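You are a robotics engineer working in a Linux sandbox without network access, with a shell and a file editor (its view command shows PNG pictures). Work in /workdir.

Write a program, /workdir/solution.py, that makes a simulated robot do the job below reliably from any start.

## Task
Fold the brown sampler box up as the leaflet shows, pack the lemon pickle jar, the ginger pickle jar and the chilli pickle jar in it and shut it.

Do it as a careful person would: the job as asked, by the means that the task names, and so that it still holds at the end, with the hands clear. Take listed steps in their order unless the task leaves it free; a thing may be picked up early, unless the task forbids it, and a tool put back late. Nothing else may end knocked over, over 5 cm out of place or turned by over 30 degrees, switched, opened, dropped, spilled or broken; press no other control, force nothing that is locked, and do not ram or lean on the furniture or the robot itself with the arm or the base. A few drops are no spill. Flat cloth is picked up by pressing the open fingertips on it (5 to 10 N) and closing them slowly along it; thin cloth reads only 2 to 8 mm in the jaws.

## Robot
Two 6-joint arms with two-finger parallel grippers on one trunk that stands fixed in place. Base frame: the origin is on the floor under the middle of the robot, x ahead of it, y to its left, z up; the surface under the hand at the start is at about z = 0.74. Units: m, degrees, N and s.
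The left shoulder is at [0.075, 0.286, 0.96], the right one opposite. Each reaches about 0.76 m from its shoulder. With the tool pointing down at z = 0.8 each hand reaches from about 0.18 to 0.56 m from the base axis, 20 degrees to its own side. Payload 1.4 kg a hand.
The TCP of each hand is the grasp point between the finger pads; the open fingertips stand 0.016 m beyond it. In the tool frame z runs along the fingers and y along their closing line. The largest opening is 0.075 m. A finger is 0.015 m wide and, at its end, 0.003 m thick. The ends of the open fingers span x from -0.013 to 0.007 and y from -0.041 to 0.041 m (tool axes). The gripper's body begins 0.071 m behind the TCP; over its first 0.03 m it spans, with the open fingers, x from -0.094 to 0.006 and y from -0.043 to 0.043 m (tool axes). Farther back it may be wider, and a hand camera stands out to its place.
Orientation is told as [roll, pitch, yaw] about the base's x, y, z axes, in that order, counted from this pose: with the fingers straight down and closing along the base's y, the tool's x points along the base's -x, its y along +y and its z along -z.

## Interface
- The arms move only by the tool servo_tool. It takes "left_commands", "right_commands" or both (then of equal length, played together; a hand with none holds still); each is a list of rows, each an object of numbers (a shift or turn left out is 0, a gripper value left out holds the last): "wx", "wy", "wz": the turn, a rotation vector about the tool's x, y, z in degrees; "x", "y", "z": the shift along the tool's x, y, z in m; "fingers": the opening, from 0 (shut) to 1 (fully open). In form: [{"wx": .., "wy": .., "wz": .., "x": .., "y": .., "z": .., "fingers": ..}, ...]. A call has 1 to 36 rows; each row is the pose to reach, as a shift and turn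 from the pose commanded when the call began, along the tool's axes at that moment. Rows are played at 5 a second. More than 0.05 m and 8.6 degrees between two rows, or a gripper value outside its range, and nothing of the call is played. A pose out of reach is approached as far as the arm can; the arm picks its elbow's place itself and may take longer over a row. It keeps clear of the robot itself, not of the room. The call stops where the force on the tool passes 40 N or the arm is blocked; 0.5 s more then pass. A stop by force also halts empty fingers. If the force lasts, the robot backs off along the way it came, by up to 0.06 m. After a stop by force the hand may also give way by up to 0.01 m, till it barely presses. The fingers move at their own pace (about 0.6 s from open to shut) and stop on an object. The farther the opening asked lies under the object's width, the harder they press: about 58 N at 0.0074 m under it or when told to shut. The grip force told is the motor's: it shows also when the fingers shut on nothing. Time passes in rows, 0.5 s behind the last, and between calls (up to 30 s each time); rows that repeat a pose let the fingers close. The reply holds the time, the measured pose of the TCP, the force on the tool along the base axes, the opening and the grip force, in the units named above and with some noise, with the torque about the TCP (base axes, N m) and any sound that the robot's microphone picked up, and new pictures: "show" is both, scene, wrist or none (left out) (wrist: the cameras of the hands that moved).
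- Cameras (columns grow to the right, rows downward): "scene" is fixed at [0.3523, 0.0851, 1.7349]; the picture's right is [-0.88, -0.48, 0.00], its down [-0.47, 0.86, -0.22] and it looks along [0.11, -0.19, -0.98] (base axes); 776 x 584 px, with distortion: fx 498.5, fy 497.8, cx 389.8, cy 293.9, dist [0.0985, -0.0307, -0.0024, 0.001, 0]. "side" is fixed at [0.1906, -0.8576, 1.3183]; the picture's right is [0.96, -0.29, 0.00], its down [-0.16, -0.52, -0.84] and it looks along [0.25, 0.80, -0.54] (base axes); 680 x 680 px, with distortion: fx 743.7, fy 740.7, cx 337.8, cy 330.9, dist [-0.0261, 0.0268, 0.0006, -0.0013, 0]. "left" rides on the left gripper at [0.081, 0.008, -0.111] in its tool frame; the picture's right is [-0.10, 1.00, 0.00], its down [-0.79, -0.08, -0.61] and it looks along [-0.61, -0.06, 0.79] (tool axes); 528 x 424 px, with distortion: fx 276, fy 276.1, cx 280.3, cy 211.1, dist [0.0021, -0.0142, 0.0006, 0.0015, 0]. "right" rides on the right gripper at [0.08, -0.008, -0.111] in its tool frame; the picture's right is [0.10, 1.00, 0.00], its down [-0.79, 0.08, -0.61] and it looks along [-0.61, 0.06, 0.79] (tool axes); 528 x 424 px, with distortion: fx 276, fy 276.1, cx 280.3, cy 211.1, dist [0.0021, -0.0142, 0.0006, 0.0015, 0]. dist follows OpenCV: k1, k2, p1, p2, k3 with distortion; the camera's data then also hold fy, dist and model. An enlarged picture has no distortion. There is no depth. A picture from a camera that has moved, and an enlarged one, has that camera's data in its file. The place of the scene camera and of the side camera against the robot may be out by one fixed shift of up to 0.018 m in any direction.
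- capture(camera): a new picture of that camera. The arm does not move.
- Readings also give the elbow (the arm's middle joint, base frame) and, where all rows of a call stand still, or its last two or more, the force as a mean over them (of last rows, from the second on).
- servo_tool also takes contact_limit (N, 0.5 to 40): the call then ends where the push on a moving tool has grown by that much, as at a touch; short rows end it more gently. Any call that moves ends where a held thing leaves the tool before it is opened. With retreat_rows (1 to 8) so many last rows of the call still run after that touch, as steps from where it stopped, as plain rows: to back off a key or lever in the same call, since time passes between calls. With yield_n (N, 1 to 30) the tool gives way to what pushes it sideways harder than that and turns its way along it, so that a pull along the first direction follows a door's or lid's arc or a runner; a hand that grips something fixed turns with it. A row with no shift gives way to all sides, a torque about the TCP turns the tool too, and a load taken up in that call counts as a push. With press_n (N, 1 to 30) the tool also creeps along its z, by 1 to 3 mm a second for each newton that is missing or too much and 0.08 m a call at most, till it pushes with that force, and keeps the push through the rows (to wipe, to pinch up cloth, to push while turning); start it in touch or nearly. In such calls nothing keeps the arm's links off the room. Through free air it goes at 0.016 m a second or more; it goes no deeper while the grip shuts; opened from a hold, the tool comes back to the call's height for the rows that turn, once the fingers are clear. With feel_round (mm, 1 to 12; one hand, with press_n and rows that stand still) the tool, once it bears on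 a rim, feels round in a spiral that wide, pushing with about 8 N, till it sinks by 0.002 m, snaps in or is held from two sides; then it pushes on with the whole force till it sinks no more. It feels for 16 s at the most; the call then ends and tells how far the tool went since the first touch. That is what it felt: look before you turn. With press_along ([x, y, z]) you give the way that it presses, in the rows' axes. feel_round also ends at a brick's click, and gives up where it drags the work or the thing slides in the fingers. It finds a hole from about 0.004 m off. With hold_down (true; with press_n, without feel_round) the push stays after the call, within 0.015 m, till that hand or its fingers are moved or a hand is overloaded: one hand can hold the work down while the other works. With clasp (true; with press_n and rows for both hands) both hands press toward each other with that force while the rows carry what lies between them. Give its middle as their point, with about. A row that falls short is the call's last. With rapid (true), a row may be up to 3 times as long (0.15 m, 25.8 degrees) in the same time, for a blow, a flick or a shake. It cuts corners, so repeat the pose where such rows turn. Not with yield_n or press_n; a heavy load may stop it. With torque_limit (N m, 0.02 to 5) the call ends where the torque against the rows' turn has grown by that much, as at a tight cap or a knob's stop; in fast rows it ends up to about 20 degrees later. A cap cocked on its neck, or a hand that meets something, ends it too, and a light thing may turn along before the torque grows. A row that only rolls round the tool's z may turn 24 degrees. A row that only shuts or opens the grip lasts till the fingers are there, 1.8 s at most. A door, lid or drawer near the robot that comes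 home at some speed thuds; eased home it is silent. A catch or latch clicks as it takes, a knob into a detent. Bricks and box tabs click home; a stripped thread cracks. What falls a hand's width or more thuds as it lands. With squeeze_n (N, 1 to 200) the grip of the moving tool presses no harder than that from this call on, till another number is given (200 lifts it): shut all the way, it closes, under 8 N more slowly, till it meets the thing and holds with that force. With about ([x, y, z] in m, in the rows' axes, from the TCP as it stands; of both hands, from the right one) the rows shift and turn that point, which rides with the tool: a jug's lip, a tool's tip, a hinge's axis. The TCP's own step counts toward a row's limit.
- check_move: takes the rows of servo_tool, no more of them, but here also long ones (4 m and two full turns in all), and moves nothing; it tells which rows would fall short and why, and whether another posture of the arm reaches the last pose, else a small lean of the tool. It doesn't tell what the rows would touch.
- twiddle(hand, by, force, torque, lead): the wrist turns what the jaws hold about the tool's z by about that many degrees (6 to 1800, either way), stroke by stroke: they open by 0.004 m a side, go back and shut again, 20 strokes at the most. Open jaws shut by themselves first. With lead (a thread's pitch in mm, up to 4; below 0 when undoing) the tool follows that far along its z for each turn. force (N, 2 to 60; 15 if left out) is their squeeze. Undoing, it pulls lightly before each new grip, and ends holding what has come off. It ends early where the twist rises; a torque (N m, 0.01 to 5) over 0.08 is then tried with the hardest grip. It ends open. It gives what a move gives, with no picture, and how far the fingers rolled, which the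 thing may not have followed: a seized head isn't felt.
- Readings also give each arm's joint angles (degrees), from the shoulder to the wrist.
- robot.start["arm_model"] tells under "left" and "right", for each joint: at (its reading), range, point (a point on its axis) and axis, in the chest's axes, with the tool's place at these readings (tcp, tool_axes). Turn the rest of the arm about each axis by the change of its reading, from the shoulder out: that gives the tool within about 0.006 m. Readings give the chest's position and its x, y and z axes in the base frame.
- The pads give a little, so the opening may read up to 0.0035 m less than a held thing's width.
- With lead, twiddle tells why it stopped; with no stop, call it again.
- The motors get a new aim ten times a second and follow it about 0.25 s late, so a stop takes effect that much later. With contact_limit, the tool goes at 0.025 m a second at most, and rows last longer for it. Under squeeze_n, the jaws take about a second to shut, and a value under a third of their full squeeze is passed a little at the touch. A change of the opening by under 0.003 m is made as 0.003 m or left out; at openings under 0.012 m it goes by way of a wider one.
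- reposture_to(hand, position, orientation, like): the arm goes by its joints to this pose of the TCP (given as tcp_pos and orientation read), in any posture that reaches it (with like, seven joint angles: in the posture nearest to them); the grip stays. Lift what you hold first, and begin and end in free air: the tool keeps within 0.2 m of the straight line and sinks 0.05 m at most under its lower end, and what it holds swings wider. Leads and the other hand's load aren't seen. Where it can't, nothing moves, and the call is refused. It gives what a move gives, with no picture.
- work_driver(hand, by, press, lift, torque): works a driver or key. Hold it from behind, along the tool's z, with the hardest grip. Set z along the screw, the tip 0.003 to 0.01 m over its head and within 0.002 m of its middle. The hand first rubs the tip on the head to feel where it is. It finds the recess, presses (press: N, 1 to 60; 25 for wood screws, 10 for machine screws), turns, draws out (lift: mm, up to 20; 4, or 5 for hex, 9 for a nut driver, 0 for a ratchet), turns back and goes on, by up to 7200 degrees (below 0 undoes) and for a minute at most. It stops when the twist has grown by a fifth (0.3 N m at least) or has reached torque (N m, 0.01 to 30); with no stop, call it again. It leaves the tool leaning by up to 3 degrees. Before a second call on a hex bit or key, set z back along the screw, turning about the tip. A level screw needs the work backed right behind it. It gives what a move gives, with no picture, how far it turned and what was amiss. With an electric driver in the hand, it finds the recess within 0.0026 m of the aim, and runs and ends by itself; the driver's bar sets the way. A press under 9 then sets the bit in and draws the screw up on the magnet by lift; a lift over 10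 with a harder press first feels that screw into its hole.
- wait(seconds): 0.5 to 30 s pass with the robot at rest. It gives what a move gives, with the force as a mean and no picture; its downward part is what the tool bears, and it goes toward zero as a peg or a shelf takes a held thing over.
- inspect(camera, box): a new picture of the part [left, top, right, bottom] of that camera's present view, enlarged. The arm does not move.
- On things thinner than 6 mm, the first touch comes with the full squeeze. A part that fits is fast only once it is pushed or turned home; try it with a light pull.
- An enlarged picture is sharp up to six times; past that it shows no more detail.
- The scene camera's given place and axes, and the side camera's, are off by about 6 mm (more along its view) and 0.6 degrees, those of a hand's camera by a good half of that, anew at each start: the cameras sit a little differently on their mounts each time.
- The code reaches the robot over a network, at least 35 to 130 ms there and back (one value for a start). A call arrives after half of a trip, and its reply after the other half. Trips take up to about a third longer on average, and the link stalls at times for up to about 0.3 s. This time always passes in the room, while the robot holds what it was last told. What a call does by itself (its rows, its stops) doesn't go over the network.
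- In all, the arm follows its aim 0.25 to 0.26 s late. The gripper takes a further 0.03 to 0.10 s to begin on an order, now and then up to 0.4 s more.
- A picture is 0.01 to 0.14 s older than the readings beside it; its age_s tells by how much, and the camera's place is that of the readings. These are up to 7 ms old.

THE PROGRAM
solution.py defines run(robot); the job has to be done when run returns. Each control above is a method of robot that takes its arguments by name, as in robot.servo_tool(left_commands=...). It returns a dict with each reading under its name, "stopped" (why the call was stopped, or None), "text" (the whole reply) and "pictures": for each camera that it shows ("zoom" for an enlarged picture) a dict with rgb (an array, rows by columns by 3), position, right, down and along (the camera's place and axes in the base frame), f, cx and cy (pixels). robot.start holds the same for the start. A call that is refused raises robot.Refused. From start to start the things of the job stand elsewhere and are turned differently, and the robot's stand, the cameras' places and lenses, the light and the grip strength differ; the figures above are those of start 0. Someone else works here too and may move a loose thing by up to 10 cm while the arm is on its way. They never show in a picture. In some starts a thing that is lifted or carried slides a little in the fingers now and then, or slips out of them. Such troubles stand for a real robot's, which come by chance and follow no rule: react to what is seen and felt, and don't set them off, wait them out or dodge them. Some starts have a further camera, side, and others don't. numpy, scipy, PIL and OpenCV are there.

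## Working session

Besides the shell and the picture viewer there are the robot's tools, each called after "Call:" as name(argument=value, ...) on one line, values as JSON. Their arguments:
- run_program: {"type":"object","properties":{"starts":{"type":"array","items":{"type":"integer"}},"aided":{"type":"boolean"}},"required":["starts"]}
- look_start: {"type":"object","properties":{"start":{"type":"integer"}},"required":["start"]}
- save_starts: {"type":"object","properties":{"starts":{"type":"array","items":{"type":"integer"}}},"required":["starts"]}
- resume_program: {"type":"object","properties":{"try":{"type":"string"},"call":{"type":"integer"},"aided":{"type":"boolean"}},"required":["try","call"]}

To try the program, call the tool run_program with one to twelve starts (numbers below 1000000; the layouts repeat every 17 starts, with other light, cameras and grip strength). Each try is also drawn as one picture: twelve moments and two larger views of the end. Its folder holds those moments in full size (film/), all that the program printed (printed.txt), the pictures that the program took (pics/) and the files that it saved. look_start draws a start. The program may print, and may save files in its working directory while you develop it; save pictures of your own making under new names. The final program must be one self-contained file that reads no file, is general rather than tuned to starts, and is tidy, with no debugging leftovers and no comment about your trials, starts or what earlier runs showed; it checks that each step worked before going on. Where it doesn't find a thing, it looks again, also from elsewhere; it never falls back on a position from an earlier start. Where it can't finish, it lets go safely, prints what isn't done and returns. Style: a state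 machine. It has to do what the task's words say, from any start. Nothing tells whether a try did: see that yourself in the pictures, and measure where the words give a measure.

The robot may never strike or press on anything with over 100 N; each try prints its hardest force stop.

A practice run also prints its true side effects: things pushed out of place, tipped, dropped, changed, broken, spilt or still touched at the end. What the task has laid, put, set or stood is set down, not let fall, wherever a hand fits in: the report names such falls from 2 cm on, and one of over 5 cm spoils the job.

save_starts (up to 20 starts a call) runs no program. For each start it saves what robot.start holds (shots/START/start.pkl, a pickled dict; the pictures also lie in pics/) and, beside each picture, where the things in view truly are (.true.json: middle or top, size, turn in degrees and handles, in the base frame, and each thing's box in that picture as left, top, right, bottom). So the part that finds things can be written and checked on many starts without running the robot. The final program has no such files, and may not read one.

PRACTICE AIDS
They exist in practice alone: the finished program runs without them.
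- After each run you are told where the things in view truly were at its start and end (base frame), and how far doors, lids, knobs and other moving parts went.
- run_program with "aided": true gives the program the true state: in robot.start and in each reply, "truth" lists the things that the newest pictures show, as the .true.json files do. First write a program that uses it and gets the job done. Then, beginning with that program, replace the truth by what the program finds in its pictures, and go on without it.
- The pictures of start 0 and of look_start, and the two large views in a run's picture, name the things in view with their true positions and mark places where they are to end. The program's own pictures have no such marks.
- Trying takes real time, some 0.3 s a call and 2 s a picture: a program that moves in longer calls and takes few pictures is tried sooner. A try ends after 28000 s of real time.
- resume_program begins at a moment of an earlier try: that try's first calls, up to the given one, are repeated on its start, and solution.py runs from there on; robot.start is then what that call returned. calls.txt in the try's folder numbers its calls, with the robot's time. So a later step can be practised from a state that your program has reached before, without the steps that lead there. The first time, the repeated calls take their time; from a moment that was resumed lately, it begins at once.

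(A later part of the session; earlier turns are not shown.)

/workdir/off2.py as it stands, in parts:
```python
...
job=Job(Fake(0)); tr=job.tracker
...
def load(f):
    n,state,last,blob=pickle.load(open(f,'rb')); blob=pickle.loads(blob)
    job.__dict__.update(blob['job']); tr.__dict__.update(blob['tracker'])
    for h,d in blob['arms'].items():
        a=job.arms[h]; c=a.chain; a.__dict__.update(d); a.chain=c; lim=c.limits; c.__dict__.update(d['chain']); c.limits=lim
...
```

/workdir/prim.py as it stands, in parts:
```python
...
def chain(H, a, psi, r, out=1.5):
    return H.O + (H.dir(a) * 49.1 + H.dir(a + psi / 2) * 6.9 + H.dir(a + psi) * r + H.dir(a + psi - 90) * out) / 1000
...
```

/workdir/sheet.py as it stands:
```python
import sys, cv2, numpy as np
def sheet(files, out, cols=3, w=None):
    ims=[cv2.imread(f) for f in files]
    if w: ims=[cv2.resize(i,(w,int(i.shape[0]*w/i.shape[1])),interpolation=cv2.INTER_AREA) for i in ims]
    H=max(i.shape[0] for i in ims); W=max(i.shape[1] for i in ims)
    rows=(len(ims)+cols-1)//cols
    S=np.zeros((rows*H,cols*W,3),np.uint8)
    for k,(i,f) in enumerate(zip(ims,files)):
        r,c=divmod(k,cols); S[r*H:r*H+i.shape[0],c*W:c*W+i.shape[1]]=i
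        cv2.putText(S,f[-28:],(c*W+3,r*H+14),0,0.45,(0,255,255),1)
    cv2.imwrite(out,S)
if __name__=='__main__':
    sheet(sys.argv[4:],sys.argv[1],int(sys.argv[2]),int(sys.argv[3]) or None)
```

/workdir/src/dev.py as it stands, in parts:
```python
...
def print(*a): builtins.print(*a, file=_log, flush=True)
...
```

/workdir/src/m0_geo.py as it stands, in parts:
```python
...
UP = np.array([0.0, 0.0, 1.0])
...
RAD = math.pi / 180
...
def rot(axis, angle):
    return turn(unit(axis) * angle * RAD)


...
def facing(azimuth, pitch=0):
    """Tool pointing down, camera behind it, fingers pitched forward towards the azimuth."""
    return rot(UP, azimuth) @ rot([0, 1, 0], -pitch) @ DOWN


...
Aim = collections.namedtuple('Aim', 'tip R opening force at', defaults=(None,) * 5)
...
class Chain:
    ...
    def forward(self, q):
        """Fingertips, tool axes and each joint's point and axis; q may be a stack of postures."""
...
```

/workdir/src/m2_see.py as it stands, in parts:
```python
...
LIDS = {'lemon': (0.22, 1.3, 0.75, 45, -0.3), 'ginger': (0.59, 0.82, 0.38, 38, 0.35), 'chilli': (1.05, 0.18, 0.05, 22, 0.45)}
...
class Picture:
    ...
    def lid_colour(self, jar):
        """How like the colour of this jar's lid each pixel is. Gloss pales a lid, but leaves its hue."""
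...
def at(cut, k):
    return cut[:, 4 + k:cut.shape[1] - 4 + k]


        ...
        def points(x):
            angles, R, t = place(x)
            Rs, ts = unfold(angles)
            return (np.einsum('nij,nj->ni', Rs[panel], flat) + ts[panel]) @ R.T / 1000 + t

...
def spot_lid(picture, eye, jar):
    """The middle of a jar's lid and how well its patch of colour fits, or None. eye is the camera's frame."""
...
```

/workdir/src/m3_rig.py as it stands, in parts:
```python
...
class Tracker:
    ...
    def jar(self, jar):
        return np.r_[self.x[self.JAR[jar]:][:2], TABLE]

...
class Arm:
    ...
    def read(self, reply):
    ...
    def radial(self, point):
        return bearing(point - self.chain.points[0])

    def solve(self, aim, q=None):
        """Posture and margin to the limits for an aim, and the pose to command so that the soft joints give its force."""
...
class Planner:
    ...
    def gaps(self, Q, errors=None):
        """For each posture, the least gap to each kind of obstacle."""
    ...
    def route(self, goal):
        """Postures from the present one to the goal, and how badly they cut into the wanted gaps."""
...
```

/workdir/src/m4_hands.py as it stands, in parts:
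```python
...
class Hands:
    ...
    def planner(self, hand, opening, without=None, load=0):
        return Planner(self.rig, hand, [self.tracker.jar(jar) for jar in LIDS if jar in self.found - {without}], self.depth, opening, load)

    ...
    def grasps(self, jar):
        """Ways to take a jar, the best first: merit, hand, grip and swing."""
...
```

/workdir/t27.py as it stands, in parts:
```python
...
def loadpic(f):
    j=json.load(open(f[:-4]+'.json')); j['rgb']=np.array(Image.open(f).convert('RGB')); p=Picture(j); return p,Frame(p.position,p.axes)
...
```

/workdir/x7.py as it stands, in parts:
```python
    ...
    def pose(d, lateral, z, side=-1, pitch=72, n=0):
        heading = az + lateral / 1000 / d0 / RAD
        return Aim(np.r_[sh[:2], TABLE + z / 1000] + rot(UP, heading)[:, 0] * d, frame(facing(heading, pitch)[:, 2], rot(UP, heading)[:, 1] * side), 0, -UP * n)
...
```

View /workdir/v/a.png

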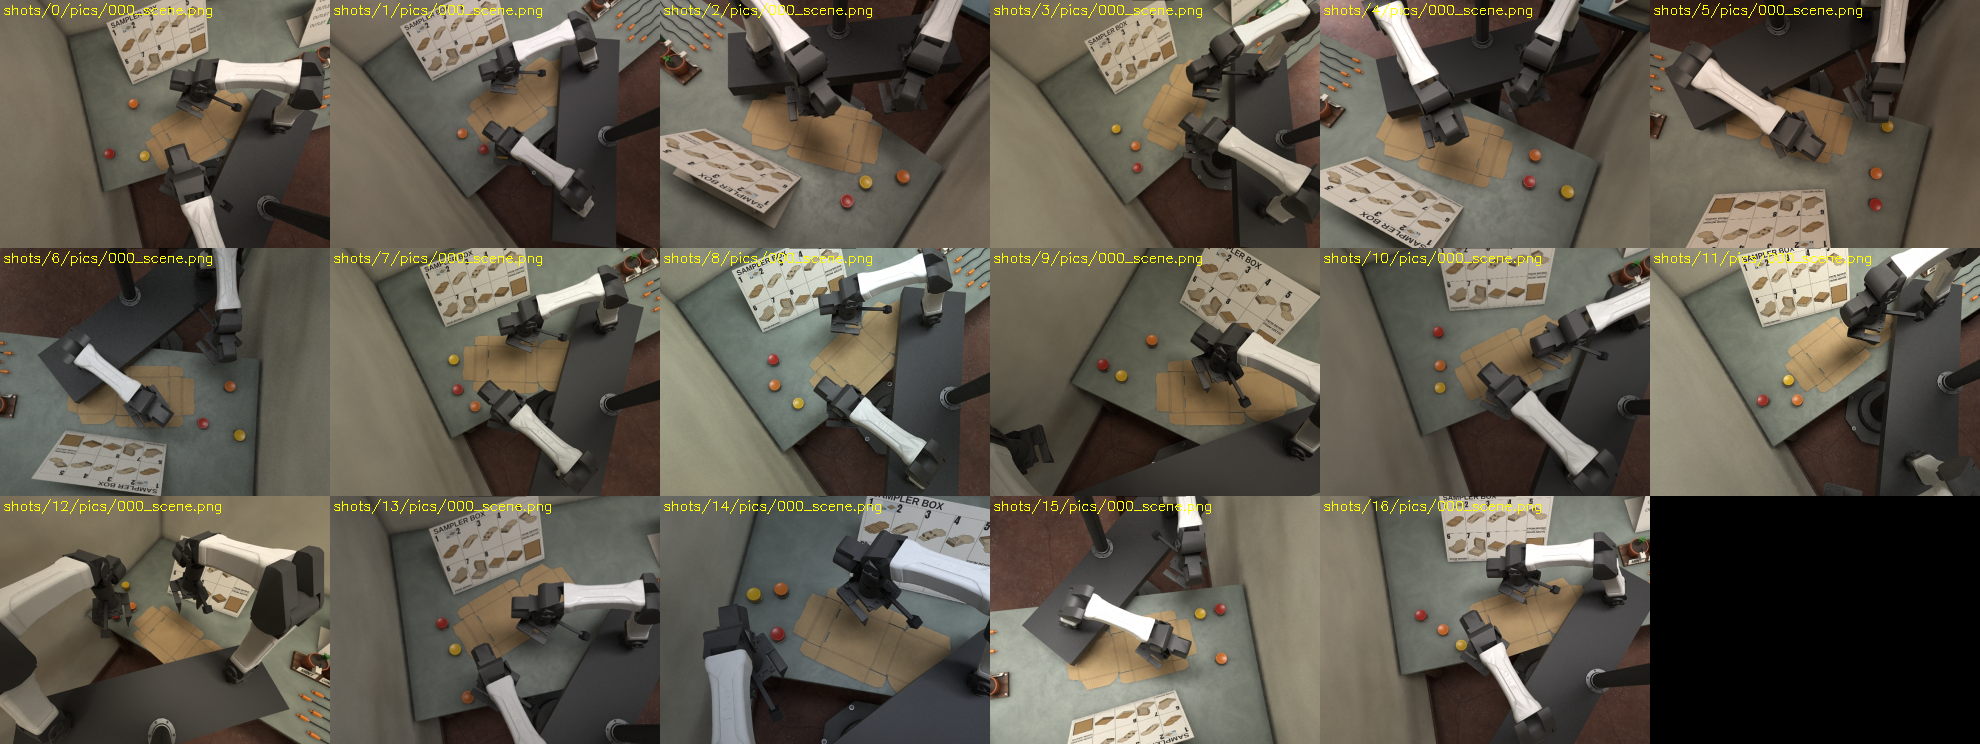

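```bash
cd /workdir && cat > t40.py <<'P'
import json,glob,cv2,numpy as np
from scipy.optimize import least_squares
R='runs/109_start112'
f=sorted(glob.glob(R+'/pics/*scene.json'))[0]; c=json.load(open(f)); print(f,{k:c[k] for k in c if k!='text'})
im=cv2.imread(R+'/film/09_513s.png'); print(im.shape)
K=np.array([[c['f'],0,c['cx']],[0,c.get('fy',c['f']),c['cy']],[0,0,1]]); A=np.array([c['right'],c['down'],c['along']]); o=np.array(c['position'])
def ray(u,v,off):
    s=im.shape[1]/645
    p=cv2.undistortPoints(np.array([[[(u-off)*s,v*s]]],float),K,np.array(c['dist']))[0,0]; return A.T@np.r_[p,1]
for pts,off in (([(443,202),(511,290),(501,130),(609,230)],66),([(1178,191),(1235,273),(1222,123),(1322,206)],842)):
    r=[ray(*p,off) for p in pts]; at=lambda r,z:o+r*(z-o[2])/r[2]
    a,b=at(r[0],.74),at(r[1],.74)
    z=least_squares(lambda z:np.r_[at(r[2],z[0])-at(r[3],z[0])-(a-b),(at(r[2],z[0])-a)@(a-b)],[.9]).x[0]
    print(a.round(3),b.round(3),at(r[2],z).round(3),at(r[3],z).round(3))
P
python3 t40.py; python3 - <<'P'
exec(open('/workdir/off2.py').read())
load('/workdir/runs/109_start112/snap261.pkl')
np.set_printoptions(precision=3)
print({j:tr.jar(j) for j in LIDS})
arm=job.arms['right']; place=tr.jar('chilli')
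azimuth, distance = arm.radial(place), np.linalg.norm((place - arm.chain.points[0])[:2])
tip = place + UP * 0.11 - rot(UP, azimuth)[:, 0] * max(distance - 0.57, 0.01)
goal=Aim(tip, facing(azimuth, np.clip((distance - 0.38) * 160, 10, 30)), 75); print(tip)
q=arm.solve(goal)[0]; P=job.planner('right',75); Q,cut=P.route(q); print(cut)
G=P.gaps(Q)
for i,q in enumerate(Q): print(i,arm.chain.forward(q)[0],round(G['leaflet'][i]*1000),round(G['card'][i]*1000))
P
```

```text
runs/109_start112/pics/000_scene.json {'position': [0.0365, 0.0118, 1.4735], 'right': [0.1416, -0.9899, 0.0], 'down': [-0.8281, -0.1185, -0.5479], 'along': [0.5424, 0.0776, -0.8365], 'f': 292.9, 'cx': 389.8, 'cy': 293.9, 'fy': 292.5, 'dist': [0.0985, -0.0307, -0.0024, 0.001, 0], 'model': 'radial', 'age_s': 0.065}
(400, 640, 3)
[0.917 0.197 0.74 ] [ 0.556 -0.072  0.74 ] [0.968 0.017 0.98 ] [ 0.582 -0.254  0.98 ]
[0.954 0.361 0.74 ] [0.598 0.092 0.74 ] [1.011 0.193 0.966] [ 0.665 -0.119  0.966]
{'lemon': array([ 0.443, -0.016,  0.74 ]), 'ginger': array([ 0.453, -0.072,  0.74 ]), 'chilli': array([ 0.746, -0.002,  0.74 ])}
[ 0.583 -0.073  0.85 ]
0.0
0 [ 0.319 -0.442  0.963] 79 38
1 [ 0.366 -0.455  0.985] 61 38
2 [ 0.412 -0.464  1.013] 49 38
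3 [ 0.446 -0.415  1.001] 45 38
4 [ 0.473 -0.361  0.99 ] 49 38
5 [ 0.502 -0.34   0.981] 40 38
6 [ 0.53  -0.315  0.973] 34 38
7 [ 0.556 -0.286  0.965] 32 38
8 [ 0.578 -0.253  0.957] 33 38
9 [ 0.597 -0.218  0.949] 38 38
10 [ 0.6   -0.182  0.925] 42 38
11 [ 0.598 -0.146  0.901] 47 38
12 [ 0.593 -0.111  0.875] 54 38
13 [ 0.585 -0.076  0.849] 63 38
```

```bash
cd /workdir && ls runs/109_start112/pics/*scene.png | tail -12; python3 - <<'P'
import cv2,glob
f=sorted(glob.glob('/workdir/runs/109_start112/pics/*scene.png'))
a=cv2.imread(f[1]); b=cv2.imread(f[-1])
import numpy as np
c=np.hstack([cv2.resize(x[120:400,300:680],None,fx=2,fy=2,interpolation=cv2.INTER_CUBIC) for x in (a,b)]); cv2.imwrite('/workdir/v/a.png',c)
P
```

```text
runs/109_start112/pics/000_scene.png
runs/109_start112/pics/003_scene.png
runs/109_start112/pics/004_scene.png
runs/109_start112/pics/018_scene.png
runs/109_start112/pics/262_scene.png
runs/109_start112/pics/269_scene.png
runs/109_start112/pics/284_scene.png
runs/109_start112/pics/299_scene.png
runs/109_start112/pics/313_scene.png
runs/109_start112/pics/322_scene.png
runs/109_start112/pics/359_scene.png
runs/109_start112/pics/396_scene.png
```

View /workdir/v/a.png

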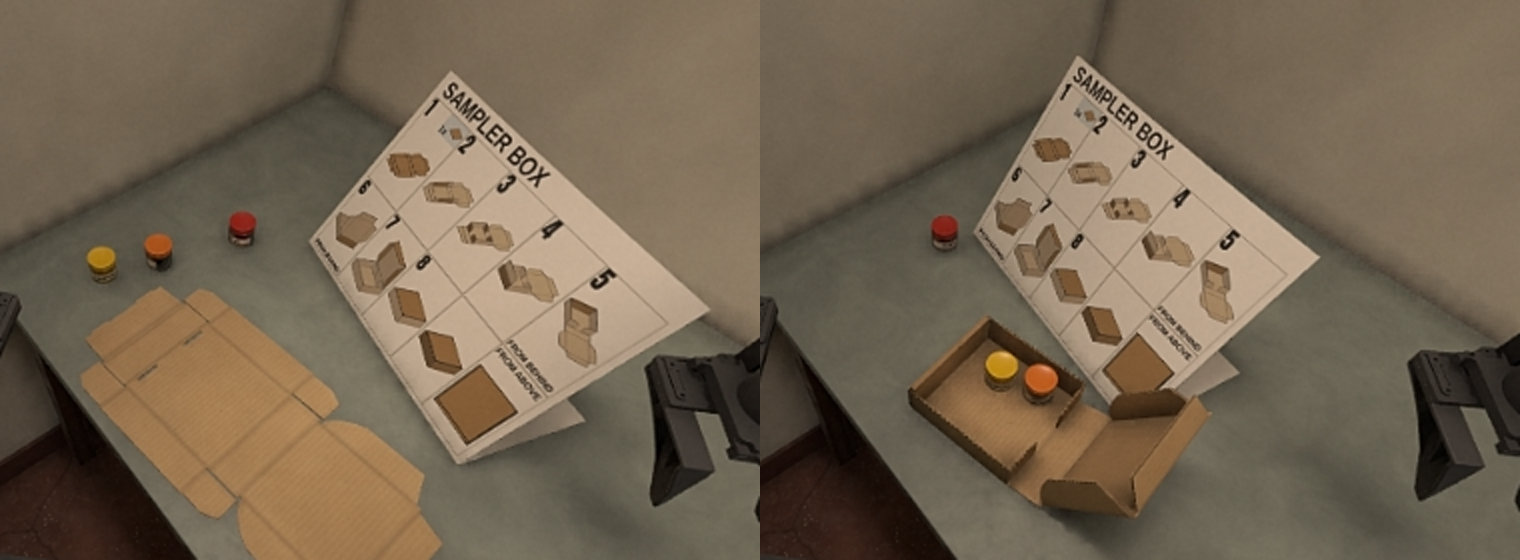

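```bash
cd /workdir && cat > t40.py <<'P'
import json,glob,cv2,numpy as np
from scipy.optimize import least_squares
R='runs/109_start112'
c=json.load(open(sorted(glob.glob(R+'/pics/*scene.json'))[0]))
K=np.array([[c['f'],0,c['cx']],[0,c.get('fy',c['f']),c['cy']],[0,0,1]]); A=np.array([c['right'],c['down'],c['along']]); o=np.array(c['position'])
def ray(u,v,off):
    p=cv2.undistortPoints(np.array([[[(u-off)/2+300,v/2+120]]],float),K,np.array(c['dist']))[0,0]; return A.T@np.r_[p,1]
for pts,off in (([(309,241),(459,464),(451,70),(709,310),(584,420)],0),):
    r=[ray(*p,off) for p in pts]; at=lambda r,z:o+r*(z-o[2])/r[2]
    a,b=at(r[0],.74),at(r[1],.74)
    z=least_squares(lambda z:np.r_[at(r[2],z[0])-at(r[3],z[0])-(a-b),(at(r[2],z[0])-a)@(a-b)],[.9]).x[0]
    print(a.round(3),b.round(3),at(r[2],z).round(3),at(r[3],z).round(3),at(r[4],.74).round(3))
P
python3 t40.py
```

```text
[ 0.756 -0.105  0.74 ] [ 0.384 -0.304  0.74 ] [ 0.827 -0.237  1.002] [ 0.454 -0.434  1.002] [ 0.473 -0.471  0.74 ]
```

```bash
cd /workdir && R=runs/109_start121; python3 sheet.py v/a.png 3 528 $R/a112.png $R/a113.png $R/a114.png $R/a115.png $R/a126.png $R/a128.png; grep  "^28[0-9]\|^29[0-4]" $R/trace.txt; grep -n "servo" $R/calls.txt | sed -n 1,3p; python3 - <<'P'
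exec(open('/workdir/off2.py').read())
load('/workdir/runs/109_start121/snap292.pkl')
np.set_printoptions(precision=3)
print({j:tr.jar(j) for j in LIDS}); a=job.arms['left']; print(a.pose.tip,a.width,a.grip, a.q/RAD); print(job.grasps('chilli'))
P
```

```text
281 travel<rest:1054 l tip[255. 194. 207.] F[-0. -2.  1.] |2| w53.9 g0
284 travel<look_out:1242 l tip[  56. -141.  120.] F[ 2.  7. -0.] |7| w75.0 g0
286 travel<pick:1301 l tip[  43. -216.   79.] F[-1. -0.  1.] |2| w75.0 g0
288 pick<pack:1891 l tip[  19. -247.   46.] F[2. 6. 8.] |10| w68.0 g0
289 pinch<pick:1307 l tip[  19. -244.   41.] F[0. 1. 5.] |6| w0.0 g43
293 free_hand:1981 l tip[  37. -255.   52.] F[ 0.  1. -1.] |1| w0.0 g44
294 free_hand:1981 l tip[  51. -236.   67.] F[ -2. -10.  -2.] |11| w0.0 g44
1:1 2.0 s servo_tool
2:2 4.5 s servo_tool
5:5 12.4 s servo_tool
{'lemon': array([ 0.428, -0.007,  0.74 ]), 'ginger': array([ 0.454, -0.065,  0.74 ]), 'chilli': array([ 0.615, -0.051,  0.74 ])}
[ 0.645 -0.056  0.781] 0.0 43.0 [ 26.   75.7  42.3  11.1  69.1 -16. ]
[(3.6999999999999993, 'left', (50, 8), -25), (1.5, 'left', (55, 8), -25), (np.float64(-0.194328202990536), 'right', (30, 5), -25), (-0.7000000000000011, 'left', (59, 7), -25), (np.float64(-2.0444204541719175), 'right', (30, 5), 0), (-2.900000000000002, 'left', (59, 3), -25), (np.float64(-6.064346537004617), 'right', (30, 5), 25), (np.float64(-7.944436337668229), 'right', (59, 7), 25), (np.float64(-8.549203251354857), 'right', (38, 7), 25), (np.float64(-9.201298197795868), 'right', (38, 7), -25), (np.float64(-10.380259594864778), 'right', (59, 3), 25), (np.float64(-11.050512555068222), 'right', (45, 8), 25), (np.float64(-12.154530649627459), 'right', (55, 8), 25), (np.float64(-13.509277691651898), 'right', (50, 8), 25)]
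```

View /workdir/v/a.png

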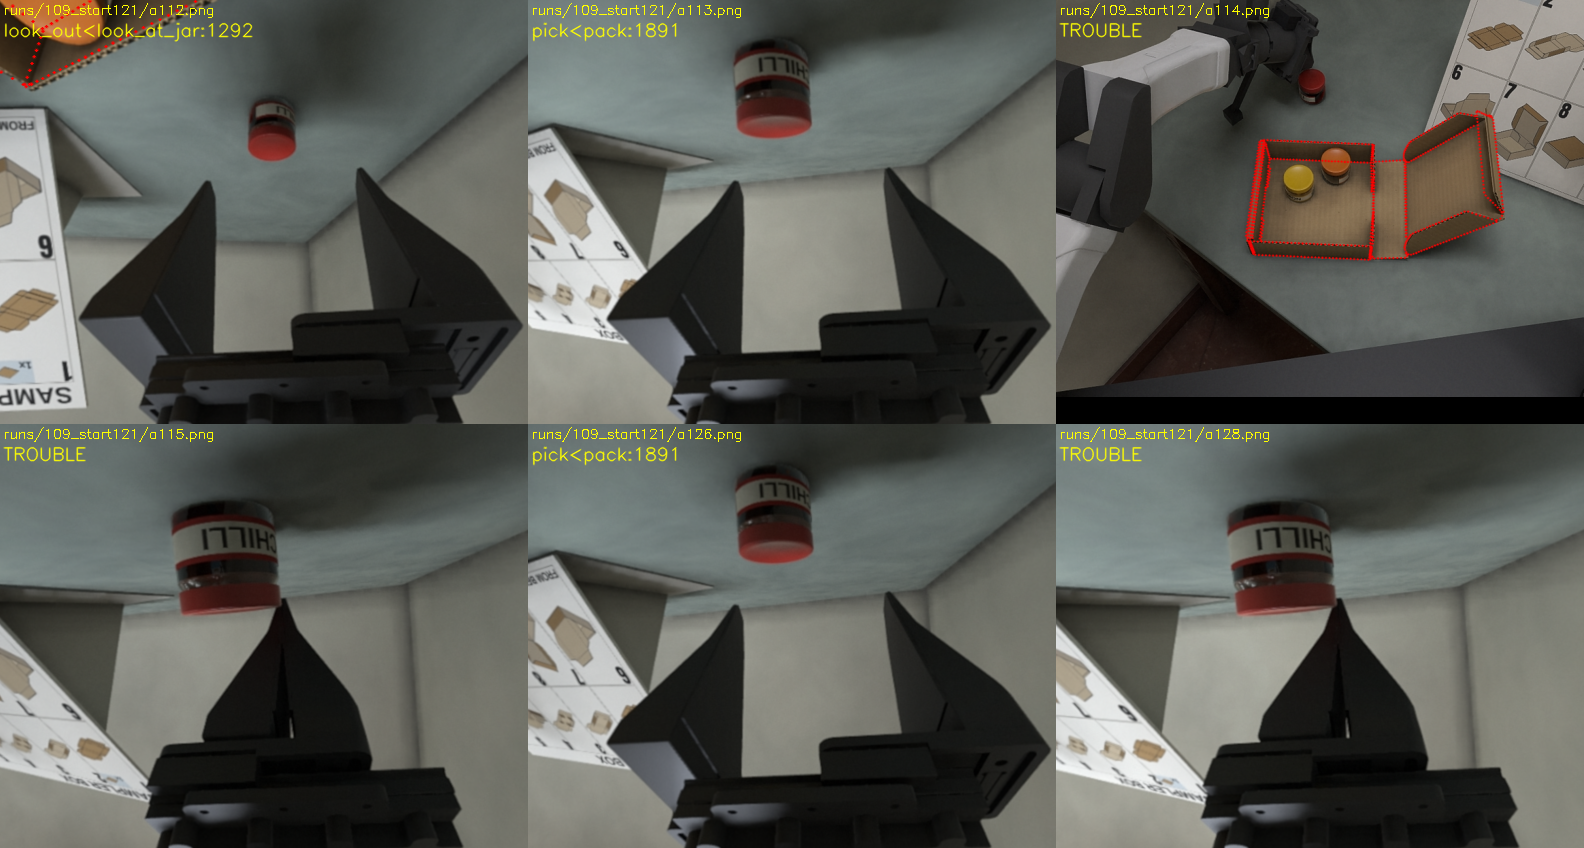

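```bash
cd /workdir && sed -n '/^LIDS/,$p' src/m2_see.py; cat t37.py | head -40
```

```text
LIDS = {'lemon': (0.22, 1.3, 0.75, 45, -0.3), 'ginger': (0.59, 0.82, 0.38, 38, 0.35), 'chilli': (1.05, 0.18, 0.05, 22, 0.45)}
LID_HEIGHT = TABLE + 0.0365


class Picture:
    """An undistorted picture with its camera data and the colour features that tell card from the rest."""

    def __init__(self, data):
        rgb = data['rgb']
        self.f, self.centre = data['f'], np.array([data['cx'], data['cy']])
        if 'dist' in data:
            K = np.array([[self.f, 0, data['cx']], [0, data.get('fy', self.f), data['cy']], [0, 0, 1]])
            plain = K.copy()
            plain[1, 1] = self.f
            rgb = cv2.undistort(np.maximum(rgb, 1), K, np.array(data['dist'], float), None, plain)
        self.rgb = rgb
        self.position = np.array(data['position'], float)
        u, _, v = np.linalg.svd(np.stack([data['right'], data['down'], data['along']], 1))
        self.axes = u @ v
        r, g, b = np.log(cv2.GaussianBlur(rgb.astype(np.float32), (0, 0), 0.7) + 6).transpose(2, 0, 1)
        self.warmth, self.redness, self.light = g - b + 0.3 * (r - g), r - g, (r + g) / 2
        self.hidden = cv2.dilate((rgb.max(2) == 0).astype(np.float32), np.ones((5, 5)))

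    def pixels(self, X):
        return X[..., :2] / np.maximum(X[..., 2:], 1e-3) * self.f + self.centre

    def hide(self, corners, margin):
        """Leaves out the part of the picture that a convex body covers; its corners are in the camera's axes."""
        a, b = corners[corners[:, 2] > 0.02][:, None], corners[corners[:, 2] <= 0.02][None]
        if len(a):
            cut = a + (b - a) * (a[..., 2:] - 0.02) / (a[..., 2:] - b[..., 2:])
            uv = self.pixels(np.vstack([a[:, 0], cut.reshape(-1, 3)]))
            hull = cv2.convexHull(np.round(np.clip(uv, -9000, 9000)).astype(np.int32))
            cv2.fillConvexPoly(self.hidden, hull, 1)
            cv2.polylines(self.hidden, [hull], True, 1, 2 * margin + 1)

    def hide_balls(self, centres, radii):
        for X, r in zip(centres, radii):
            if X[2] > r:
                size = r * self.f * np.linalg.norm(X) / X[2] ** 2
                cv2.circle(self.hidden, tuple(np.round(self.pixels(X)).astype(int).tolist()), int(size) + 1, 1, -1)

    def lid_colour(self, jar):
        """How like the colour of this jar's lid each pixel is. Gloss pales a lid, but leaves its hue."""
        redness, yellowness, true_hue, chroma, palest = LIDS[jar]
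        r, g, b = cv2.GaussianBlur(self.rgb.astype(np.float32), (0, 0), 0.7).transpose(2, 0, 1)
        hue = (g - b) / np.maximum(r - b, 1)
        away = np.hypot(self.redness - redness, self.warmth - 0.3 * self.redness - yellowness)
        like = ramp(away, 0.55, 0.35) * ramp(r - b, chroma, 1.33 * chroma) * ramp(np.abs(hue - true_hue), 0.19, 0.14) * (self.redness > palest)
        like *= ramp(self.light - cv2.dilate(self.light * (like > 0.5), np.ones((31, 31))), -0.65, -0.45)
        share = cv2.blur(like, (51, 51)) + 1e-4
        lid_hue, lid_chroma, lid_light = (cv2.blur(layer * like, (51, 51)) / share for layer in (hue, r - b, self.light))
        gloss = ramp(np.abs(hue - lid_hue), 0.14, 0.09) * ramp((r - b) / (lid_chroma + 1), 0.35, 0.5) * ramp(self.light - lid_light, 0, 0.1)
        return np.maximum(like, gloss * ramp(share, 0.01, 0.03))

    def sample(self, layer, uv, outside=0):
        uv = uv.astype(np.float32)
        return cv2.remap(layer, uv[..., 0], uv[..., 1], cv2.INTER_LINEAR, None, cv2.BORDER_CONSTANT, outside)

    def cuts(self, uv, normal, reach):
        """Warmth, light and cover along the normals through these points."""
        grid = uv[:, None] + np.arange(-reach - 4, reach + 5)[None, :, None] * normal[:, None]
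        along = (normal[:, ::-1] * [1, -1])[:, None]
        warmth, light = (np.mean([self.sample(layer, grid + k * along) for k in (-3, -1.5, 0, 1.5, 3)], 0)
                         for layer in (self.warmth, self.light))
        return warmth, light, np.maximum(self.sample(self.hidden, grid + 2 * along, 1), self.sample(self.hidden, grid - 2 * along, 1))


def at(cut, k):
    return cut[:, 4 + k:cut.shape[1] - 4 + k]


def drop(cut):
    return (at(cut, -1) + at(cut, -2) - at(cut, 1) - at(cut, 2)) / 2


def ramp(x, low, high):
    return np.clip((x - low) / (high - low), 0, 1)


def thinned(strength):
    peak = cv2.dilate(strength.astype(np.float32), np.ones((1, 5)))
    return strength ** 4 / np.maximum(peak, 1e-3) ** 3 / np.maximum(peak, 1) / 2


def card_edges(picture, uv, normal, tags, reach):
    """How much each offset along the normals looks like an edge of card, and which points are in sight."""
    warmth, light, hidden = picture.cuts(uv, normal, reach)
    inside = warmth[:, :reach + 2][hidden[:, :reach + 2] < 0.1]
    warmth = warmth - (np.percentile(inside, 65) if len(inside) else 0)
    card = ramp(np.abs(at(warmth, -3) + at(warmth, -4)) / 2, 0.2, 0.11)
    rim = np.maximum(drop(warmth) - 0.03, 0) / 0.1 + ramp(drop(light), 0.15, 0.6) * 0.6
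    rim *= 0.3 + 0.7 * np.maximum(ramp(np.minimum(at(warmth, 3), at(warmth, 4)), -0.06, -0.14), ramp(at(light, -3) - at(light, 3), 0.5, 0.8))
    shade = np.abs(drop(light) - (at(light, -4) - at(light, -2) + at(light, 2) - at(light, 4)) * 0.4)
    seen = np.maximum(at(hidden, -3), at(hidden, 3)) < 0.1
    return thinned(np.where(tags[:, 1:], np.maximum(shade - 0.03, 0) / 0.15, rim) * card * seen), seen[:, reach]


def align(edges, A, start, scatter, weight):
    """The whitened state z that best lays the points on their edges, when they move by A @ z pixels."""
    reach = edges.shape[1] // 2
    t, rows = np.arange(-reach, reach + 1), np.arange(len(A))
    Z = np.vstack([start, start + np.random.default_rng(0).normal(size=(1500, len(start))) * scatter])

    def blurred(table, sigma):
        return table @ np.exp(-0.5 * ((t[:, None] - t[None]) / sigma) ** 2)

    def look_up(table, Z):
        k = np.clip((Z - start) @ A.T + reach, 0, 2 * reach - 1e-3)
        i = k.astype(int)
        return table[rows, i] * (1 - k + i) + table[rows, i + 1] * (k - i)

    def cost(mass, Z):
        return 0.5 * (Z ** 2).sum(1) - 2 * np.log(1 + np.minimum(look_up(mass, Z), 1.5) / 0.25) @ weight

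    sigmas = [s for s in (7, 5, 3.5, 2.5) if s < reach / 3] + [1.8, 1.3, 1.3]
    for keep, sigma in zip([40, 40, 20, 20, 10, 10, 10], sigmas):
        mass, moment = blurred(edges, sigma), blurred(edges * t, sigma)
        Z = Z[np.argsort(cost(mass, Z))[:keep if scatter else 1]]
        for _ in range(3):
            m = look_up(mass, Z)
            w = 4 * weight * m / (m + 0.25) / sigma ** 2
            target = look_up(moment, Z) / (m + 1e-6) + A @ start
            H = (A.T * w[:, None]) @ A + np.eye(len(start))
            Z = np.linalg.solve(H, ((w * target) @ A)[..., None])[..., 0]
    best = np.argmin(cost(mass, Z))
    return Z[best], H[best], np.minimum(look_up(mass, Z)[best] * 1.5, 1)


def fit_outline(picture, x0, P, outline, score, guess=None):
    """Updates the state (x0, P) so that a model's outline lies on the picture's edges.

    outline(x) gives a function from the state to points in the camera's axes, the ways along and
    across the edge at each point, their weights and their tags; score rates offsets across the edges."""
    values, vectors = np.linalg.eigh(P)
    L = vectors[:, values > 1e-13] * np.sqrt(values[values > 1e-13])
    z = np.zeros(L.shape[1]) if guess is None else np.linalg.lstsq(L, guess - x0, rcond=None)[0]
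    for limit, scatter in ((48, 1.0), (20, 0.3), (7, 0.0)):
        x = x0 + L @ z
        points, along, across, weight, tags = outline(x)
        X = points(x)
        uv = picture.pixels(X)
        keep = (X[:, 2] > 0.03) & (uv > 0).all(1) & (uv < picture.rgb.shape[1::-1]).all(1)
        if keep.sum() < 12:
            return None
        uv, tags = uv[keep], tags[keep]
        along, across = (picture.pixels(X + d / 1000)[keep] - uv for d in (along, across))
        normal = unit(along)[:, ::-1] * [1, -1]
        normal *= np.sign((normal * across).sum(1) + 1e-9)[:, None]
        moved = np.array([picture.pixels(points(x + d)[keep]) - uv for d in np.eye(len(x)) * 1e-5])
        A = (moved * normal).sum(2).T / 1e-5 @ L
        reach = int(np.clip(3 * np.percentile(np.linalg.norm(A, axis=1), 95) + 4, 7, limit))
        edges, seen = score(picture, uv, normal, tags, reach)
        weight = weight[keep] * np.minimum(1, np.linalg.norm(along, axis=1) * 0.8)
        z, H, support = align(edges, A, z, scatter, weight)
    return dict(x=x0 + L @ z, P=L @ np.linalg.inv(H) @ L.T, surprise=z @ z,
                tags=tags[seen], support=support[seen], weight=weight[seen], uv=uv[seen])


def hand_pieces(opening):
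    """Corners of the two fingers and the body, in the tool's axes, from the point between the fingertips."""
    finger = np.array([(7, 0, 1), (-14, 0, 1), (7, 4, 1), (7, 25, -58), (7, 27, -78), (7, 0, -88), (-84, 0, -78), (-84, 14, -88)])
    finger = finger + [0, opening / 2, 0]
    body = np.array(list(itertools.product((-94, 14), (-60, 60), (-80, -200))))
    return finger / 1000, finger * [1, -1, 1] / 1000, body / 1000


def finger_outline():
    """Points on the outline of the open fingers as their own camera sees it, with the ways along and across."""
    corners = np.array([(5, 58, -51), (5, 51.6, -36), (5, 45.8, -21), (7, 40.5, 0),
                        (7, 39.2, 0), (-14.4, 39.2, -3), (-24.3, 39.2, -16), (-38.1, 39.2, -38)])
    ways = [(0, 1, 0)] * 3 + [(0, 0, 1)] + [(0, -1, 0)] * 3
    rows = np.array([(a + (b - a) * (k + 0.5) / n, unit(b - a), way)
                     for a, b, n, way in zip(corners, corners[1:], (5, 5, 7, 1, 0, 6, 6), ways) for k in range(n)])
    return np.vstack([rows, rows * [1, -1, 1]]).transpose(1, 0, 2)


def finger_edges(picture, uv, normal, tags, reach):
    light = picture.cuts(uv, normal, reach)[1]
    return thinned(np.maximum(-drop(light) - 0.05, 0) / 0.25 * ramp(at(light, -3), 4.5, 4.1)), np.ones(len(uv), bool)


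def fit_mount(picture, position, axes):
    """The camera's true place and axes on its hand, from where its picture shows the open fingers."""
    X, along, across = finger_outline()

    def outline(_):
        return (lambda x: (X / 1000 - position - x[:3]) @ turn(x[3:]) @ axes,
                along @ axes, across @ axes, np.full(len(X), 0.5), np.arange(len(X)))

    fit = fit_outline(picture, np.zeros(6), np.diag([0.003] * 3 + [0.3 * RAD] * 3) ** 2, outline, finger_edges)
    return position + fit['x'][:3], turn(fit['x'][3:]) @ axes, fit['support'].mean()


def box_outline(edges, place):
    """The outline function of the box, where place(x) gives its crease angles and its pose in the camera."""
    def outline(x):
        angles, R, t = place(x)
        panel, flat, along, across, backed = edges.visible(angles, -R.T @ t * 1000)

        def points(x):
            angles, R, t = place(x)
            Rs, ts = unfold(angles)
            return (np.einsum('nij,nj->ni', Rs[panel], flat) + ts[panel]) @ R.T / 1000 + t

        return points, along @ R.T, across @ R.T, np.where(backed, 0.08, 0.2), np.stack([panel, backed], 1)
    return outline


def spot_lid(picture, eye, jar):
    """The middle of a jar's lid and how well its patch of colour fits, or None. eye is the camera's frame."""
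    mask = cv2.morphologyEx((picture.lid_colour(jar) > 0.5).astype(np.uint8), cv2.MORPH_CLOSE, np.ones((3, 3)))
    rim = np.array([(22 * cs(a)[0], 22 * cs(a)[1], z) for a in range(0, 360, 15) for z in (-3.5, 3.5)]) / 1000
    best = None
    for contour in cv2.findContours(mask, cv2.RETR_EXTERNAL, cv2.CHAIN_APPROX_NONE)[0]:
        hull = cv2.convexHull(contour).astype(np.float32)
        m = cv2.moments(hull)
        if m['m00'] < 40:
            continue
        ray = eye.axes @ np.r_[(np.array([m['m10'], m['m01']]) / m['m00'] - picture.centre) / picture.f, 1]
        place = eye.origin + ray * (LID_HEIGHT - eye.origin[2]) / min(ray[2], -0.05)
        if place[0] - place[1] < 0.15 or np.linalg.norm(place[:2] - (0.5, 0)) > 0.45:
            continue
        model = cv2.convexHull(picture.pixels(eye.local(place + rim) / 1000).astype(np.float32))
        common = cv2.intersectConvexConvex(hull, model)[0]
        fit = common / (m['m00'] + cv2.contourArea(model) - common) * (cv2.contourArea(contour) / m['m00']) ** 0.5
        if fit > (best[1] if best else 0.5):
            best = place, fit
    return best


def spot_box(picture, eye, surface, centre, headings):
    """The likeliest places and headings of a box with these surface points, by its brown shape in a picture."""
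    cell = 0.005
    ticks = np.arange(-120, 121) * cell
    grid = np.stack(np.meshgrid(centre[0] + ticks, centre[1] + ticks, TABLE), -1)[:, :, 0]
    uv = picture.pixels(eye.local(grid) / 1000)
    seen = 1 - picture.sample(picture.hidden, uv, 1)
    warmth, redness, light = (picture.sample(layer, uv) for layer in (picture.warmth, picture.redness, picture.light))
    near = (seen > 0.5) & (np.linalg.norm(grid[..., :2] - centre[:2], axis=2) < 0.3)
    table, bright = np.percentile(warmth[near], 15), np.percentile(light[near], 60)
    card = ramp(warmth - table, 0.17, 0.27) * ramp(redness, 0.5, 0.4) * ramp(light - bright, -1.0, -0.7)
    found = []
    for heading in headings:
        X = lying(*centre[:2], heading).point(surface)
        X = eye.origin + (X - eye.origin) * (TABLE - eye.origin[2]) / (X[:, 2:] - eye.origin[2])
        ij = np.clip(np.round((X[:, :2] - centre[:2]) / cell).astype(int) + 80, 0, 160)
        shape = np.zeros((161, 161), np.uint8)
        shape[ij[:, 1], ij[:, 0]] = 1
        shape = cv2.morphologyEx(shape, cv2.MORPH_CLOSE, np.ones((3, 3)))
        template = 2.0 * shape - cv2.dilate(shape, np.ones((11, 11)))
        score = cv2.filter2D((2 * card - 1) * seen, -1, template, borderType=cv2.BORDER_CONSTANT) * (near | (seen <= 0.5))
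        best = np.unravel_index(np.argmax(score), score.shape)
        found.append((score[best], *grid[best][:2], heading))
    return [place[1:] for place in sorted(found, reverse=True)[:4]]
from t27 import *
import sys
R=[]
def feat(p,eye,r):
    uv=p.pixels(eye.local(r[0])/1000); X=eye.local(r[0])/1000; m=np.zeros(p.rgb.shape[:2],np.uint8)
    rim=np.array([(22*cs(a)[0],22*cs(a)[1],z) for a in range(0,360,15) for z in(-3.5,3.5)])/1000
    cv2.fillConvexPoly(m,cv2.convexHull(p.pixels(eye.local(r[0]+rim)/1000).astype(np.int32)),1); m=(m>0)&(p.lid_colour('ginger')>.5)
    c=np.median(p.rgb[m].astype(float),0); return [np.median(p.redness[m]),np.median((p.warmth-.3*p.redness)[m]),(c[1]-c[2])/(c[0]-c[2]),c[0]-c[2],r[1]]
for d in sorted(glob.glob('runs/106_*'))+sorted(glob.glob('runs/103_*'))+sorted(glob.glob('runs/076_*')):
    if not os.path.exists(d+'/snap000.pkl'): continue
    st=int(d.split('start')[1]); J=lay[st%17]['jars']; P=[np.array((J['ginger'] if isinstance(J,dict) else J[1])[:2])]
    for f in sorted(glob.glob(d+'/snap*.pkl'))[1:]:
        if d[5:8]=='106' and pickle.load(open(f,'rb'))[1] in('claw_wall','roll_front','wings'): load(f); P.append(tr.jar('ginger')[:2].copy())
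    for f in sorted(glob.glob(d+'/pics/*.png'))[:400 if d[5:8]=='106' else 14]:
        if 'side' in f: continue
        p,eye=loadpic(f); r=spot_lid(p,eye,'ginger')
        if r: R.append((min(np.linalg.norm(r[0][:2]-x) for x in P)<.04+.3*np.linalg.norm(r[0]-eye.origin)*(r[0][0]>.5),feat(p,eye,r),f))
pickle.dump(R,open('v/ginger.pkl','wb'))
import matplotlib; matplotlib.use('Agg')
```

```bash
cd /workdir && cat t27.py | head -30; ls runs/109_start121/pics | sed -n '/^28[0-9]/p;/^29[0-2]/p'; python3 -c "
import pickle;print(pickle.load(open('lay.pkl','rb'))[2])"; grep -c . runs/109_start121/calls.txt; sed -n '283,290p' runs/109_start121/calls.txt
```

```text
exec(open('off2.py').read())
from PIL import Image
import os
lay=pickle.load(open('lay.pkl','rb'))
def pics():
    for d in sorted(glob.glob('runs/*_start*')):
        no=int(d.split('/')[1][:3]); st=int(d.split('start')[1])
        if no<75 or not os.path.exists(d+'/snap000.pkl'): continue
        for f in sorted(glob.glob(d+'/pics/*.png')):
            n=int(os.path.basename(f)[:3]); cam=f[:-4].split('_')[-1]
            if n<=16 and cam in('left','right','scene'): yield f,st,cam
    for i in range(17):
        for cam in('left','right','scene'): yield f'shots/{i}/pics/000_{cam}.png',i,cam
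def loadpic(f):
    j=json.load(open(f[:-4]+'.json')); j['rgb']=np.array(Image.open(f).convert('RGB')); p=Picture(j); return p,Frame(p.position,p.axes)
if __name__=='__main__':
    print(lay[0]['jars']); S=collections.defaultdict(list); miss=[]; false=[]; n=0
    for f,st,cam in pics():
        p,eye=loadpic(f); J=lay[st%17]['jars']
        for jar in LIDS:
            true=np.r_[(J[jar] if isinstance(J,dict) else J[list(LIDS).index(jar)])[:2],LID_HEIGHT]; X=eye.local(true)/1000; uv=p.pixels(X); r=spot_lid(p,eye,jar); n+=1
            if r is not None and np.linalg.norm(r[0][:2]-true[:2])<.02+.12*X[2]:
                uv=p.pixels(eye.local(r[0])/1000).round().astype(int); 
                if (uv>3).all(): S[jar].append(np.r_[p.rgb[uv[1]-2:uv[1]+3,uv[0]-2:uv[0]+3].reshape(-1,3).mean(0),r[1]*100])
            elif r is not None: false.append((f,jar,r[0].round(2).tolist(),round(r[1],2)))
            elif X[2]>0 and 25<uv[0]<p.rgb.shape[1]-25 and 25<uv[1]<(p.rgb.shape[0]-25 if cam=='scene' else 190): miss.append((f,jar,uv))
    for jar,s in S.items():
        s=np.array(s); print(jar,len(s),'r-b',np.percentile(s[:,0]-s[:,2],[0,2,10,50,100]),'fit',np.percentile(s[:,3],[0,2,10,50]))
    print(n,len(miss),len(false)); [print(x) for x in false]
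    T=[]
280_left.json
280_left.png
282_right.json
282_right.png
288_zoom.json
288_zoom.png
289_left.json
289_left.png
292_zoom.json
292_zoom.png
{'box': (0.342, -0.08, 68.0), 'jars': {'lemon': [0.546, 0.018], 'ginger': [0.542, 0.15], 'chilli': [0.601, -0.056]}}
373
283 606.4 s capture
284 609.8 s servo_tool
285 609.9 s capture
286 611.6 s servo_tool
287 611.7 s capture
288 613.6 s servo_tool
289 615.4 s servo_tool
290 615.5 s inspect
```

```bash
cd /workdir && ls runs/109_start121/pics/*.png | sed 's/.*\///' | awk -F_ '$1>305 && $1<345' | tr '\n' ' '; cat > t41.py <<'P'
from t27 import *
import sys
np.set_printoptions(precision=3)
ims=[]
for f in sorted(glob.glob('runs/109_start121/pics/3[12]*_left.png')):
    p,eye=loadpic(f); r=spot_lid(p,eye,'chilli'); print(f,r,eye.origin)
    if eye.origin[2]<.9: ims.append(np.vstack([p.rgb[:200,:,::-1],np.repeat((p.lid_colour('chilli')[:200,:,None]*255).astype(np.uint8),3,2)]))
cv2.imwrite('v/a.png',np.hstack(ims[-3:]))
P
python3 t41.py
```

```text
307_zoom.png 308_scene.png 310_left.png 312_left.png 316_zoom.png 317_left.png 320_left.png 322_zoom.png 323_scene.png 325_left.png 327_left.png 330_zoom.png 331_left.png 332_right.png 337_zoom.png 339_left.png 340_zoom.png 344_right.png runs/109_start121/pics/310_left.png (array([ 0.61 , -0.033,  0.776]), 0.6852214582854107) [0.458 0.164 0.925]
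runs/109_start121/pics/312_left.png (array([ 0.612, -0.036,  0.776]), 0.6370053473094958) [0.47  0.159 0.897]
runs/109_start121/pics/317_left.png None [0.318 0.023 0.914]
runs/109_start121/pics/320_left.png (array([ 0.612, -0.036,  0.776]), 0.7230797926993675) [0.315 0.024 0.929]
runs/109_start121/pics/325_left.png (array([ 0.614, -0.033,  0.776]), 0.749751350768757) [0.443 0.076 0.925]
runs/109_start121/pics/327_left.png (array([ 0.611, -0.022,  0.776]), 0.6098351786336561) [0.544 0.102 0.832]
```

View /workdir/v/a.png

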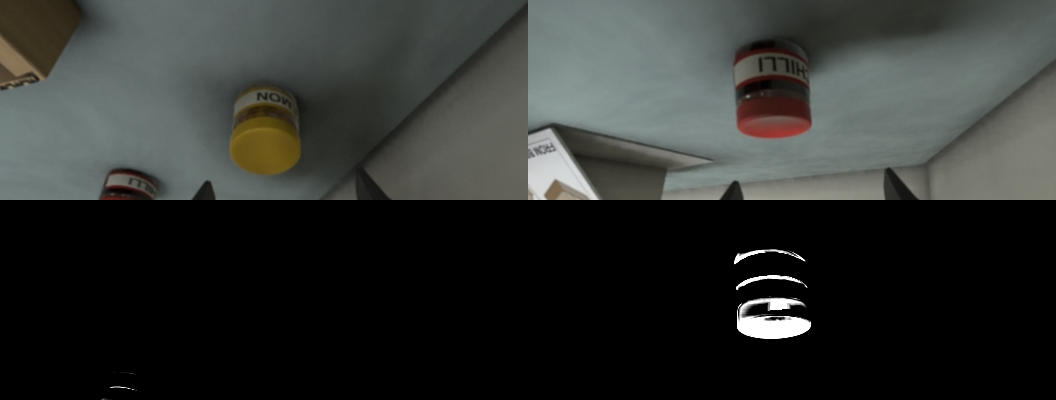

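```bash
cd /workdir && R=runs/109_start120; python3 sheet.py v/a.png 3 528 $R/a055.png $R/a056.png $R/a057.png; grep -A8 "== front_ears" $R/log.txt | cut -c1-200 | head -40
```

```text
== front_ears call 127 t303 cpu47
  a50 SR carry<front_ears:1557 0:20.0/0.59 15:20.1/0.59 Fwa=92-0 FBea=90-2 box(381 -39 55 t0)
  a52 SR carry<front_ears:1557 0:19.0/0.53 15:19.0/0.53 box(383 -42 54 t0) err(-4 6 0.4)
  a54 L approach<fold_ear:1566 0:4.6/0.65 15:4.7/0.65 Fwa=84+1
  a55 LRS fold_ear:1569 0:28.2/0.73 [NFea 44] Fwa=84-5 FBea=90-5 NFea=82-37
TROUBLE the near front ear does not stay in [('front_ears', 1559), ('fold_ear', 1569)]
  a58-60 
front_ears: the near front ear does not stay in
== recover call 150 t333 cpu57
--
== front_ears call 188 t410 cpu75
  a78 SR carry<front_ears:1557 0:21.6/0.74 Fwa=72-3 box(389 -45 54 t0)
  a80 L approach<fold_ear:1566 0:5.1/0.69 Fwa=83+1
  a81 LRS fold_ear:1569 0:28.2/0.72 [NFea 85] Fwa=83-4 FBea=95-2 Nwa=71-3 NFea=85+0
  a85 LRS fold_ear:1569 0:27.7/0.71 [FFea 88] FFea=91-2
== roll_front call 211 t453 cpu84
  a88 SR carry<roll_front:1645 0:20.9/0.74 FFea=90+2 box(338 -129 52 t0)
  a91 L approach<get_under_front:1628 0:5.2/0.64 15:5.4/0.65 Nwa=86-12
  a92 L roll_front:1667 0:7.5/0.79 fro=90+2 top=71-7 inn=109+7 Fwa=88+0 Nwa=88+2 NFea=90-1 err(-1 7 -0.3)
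```

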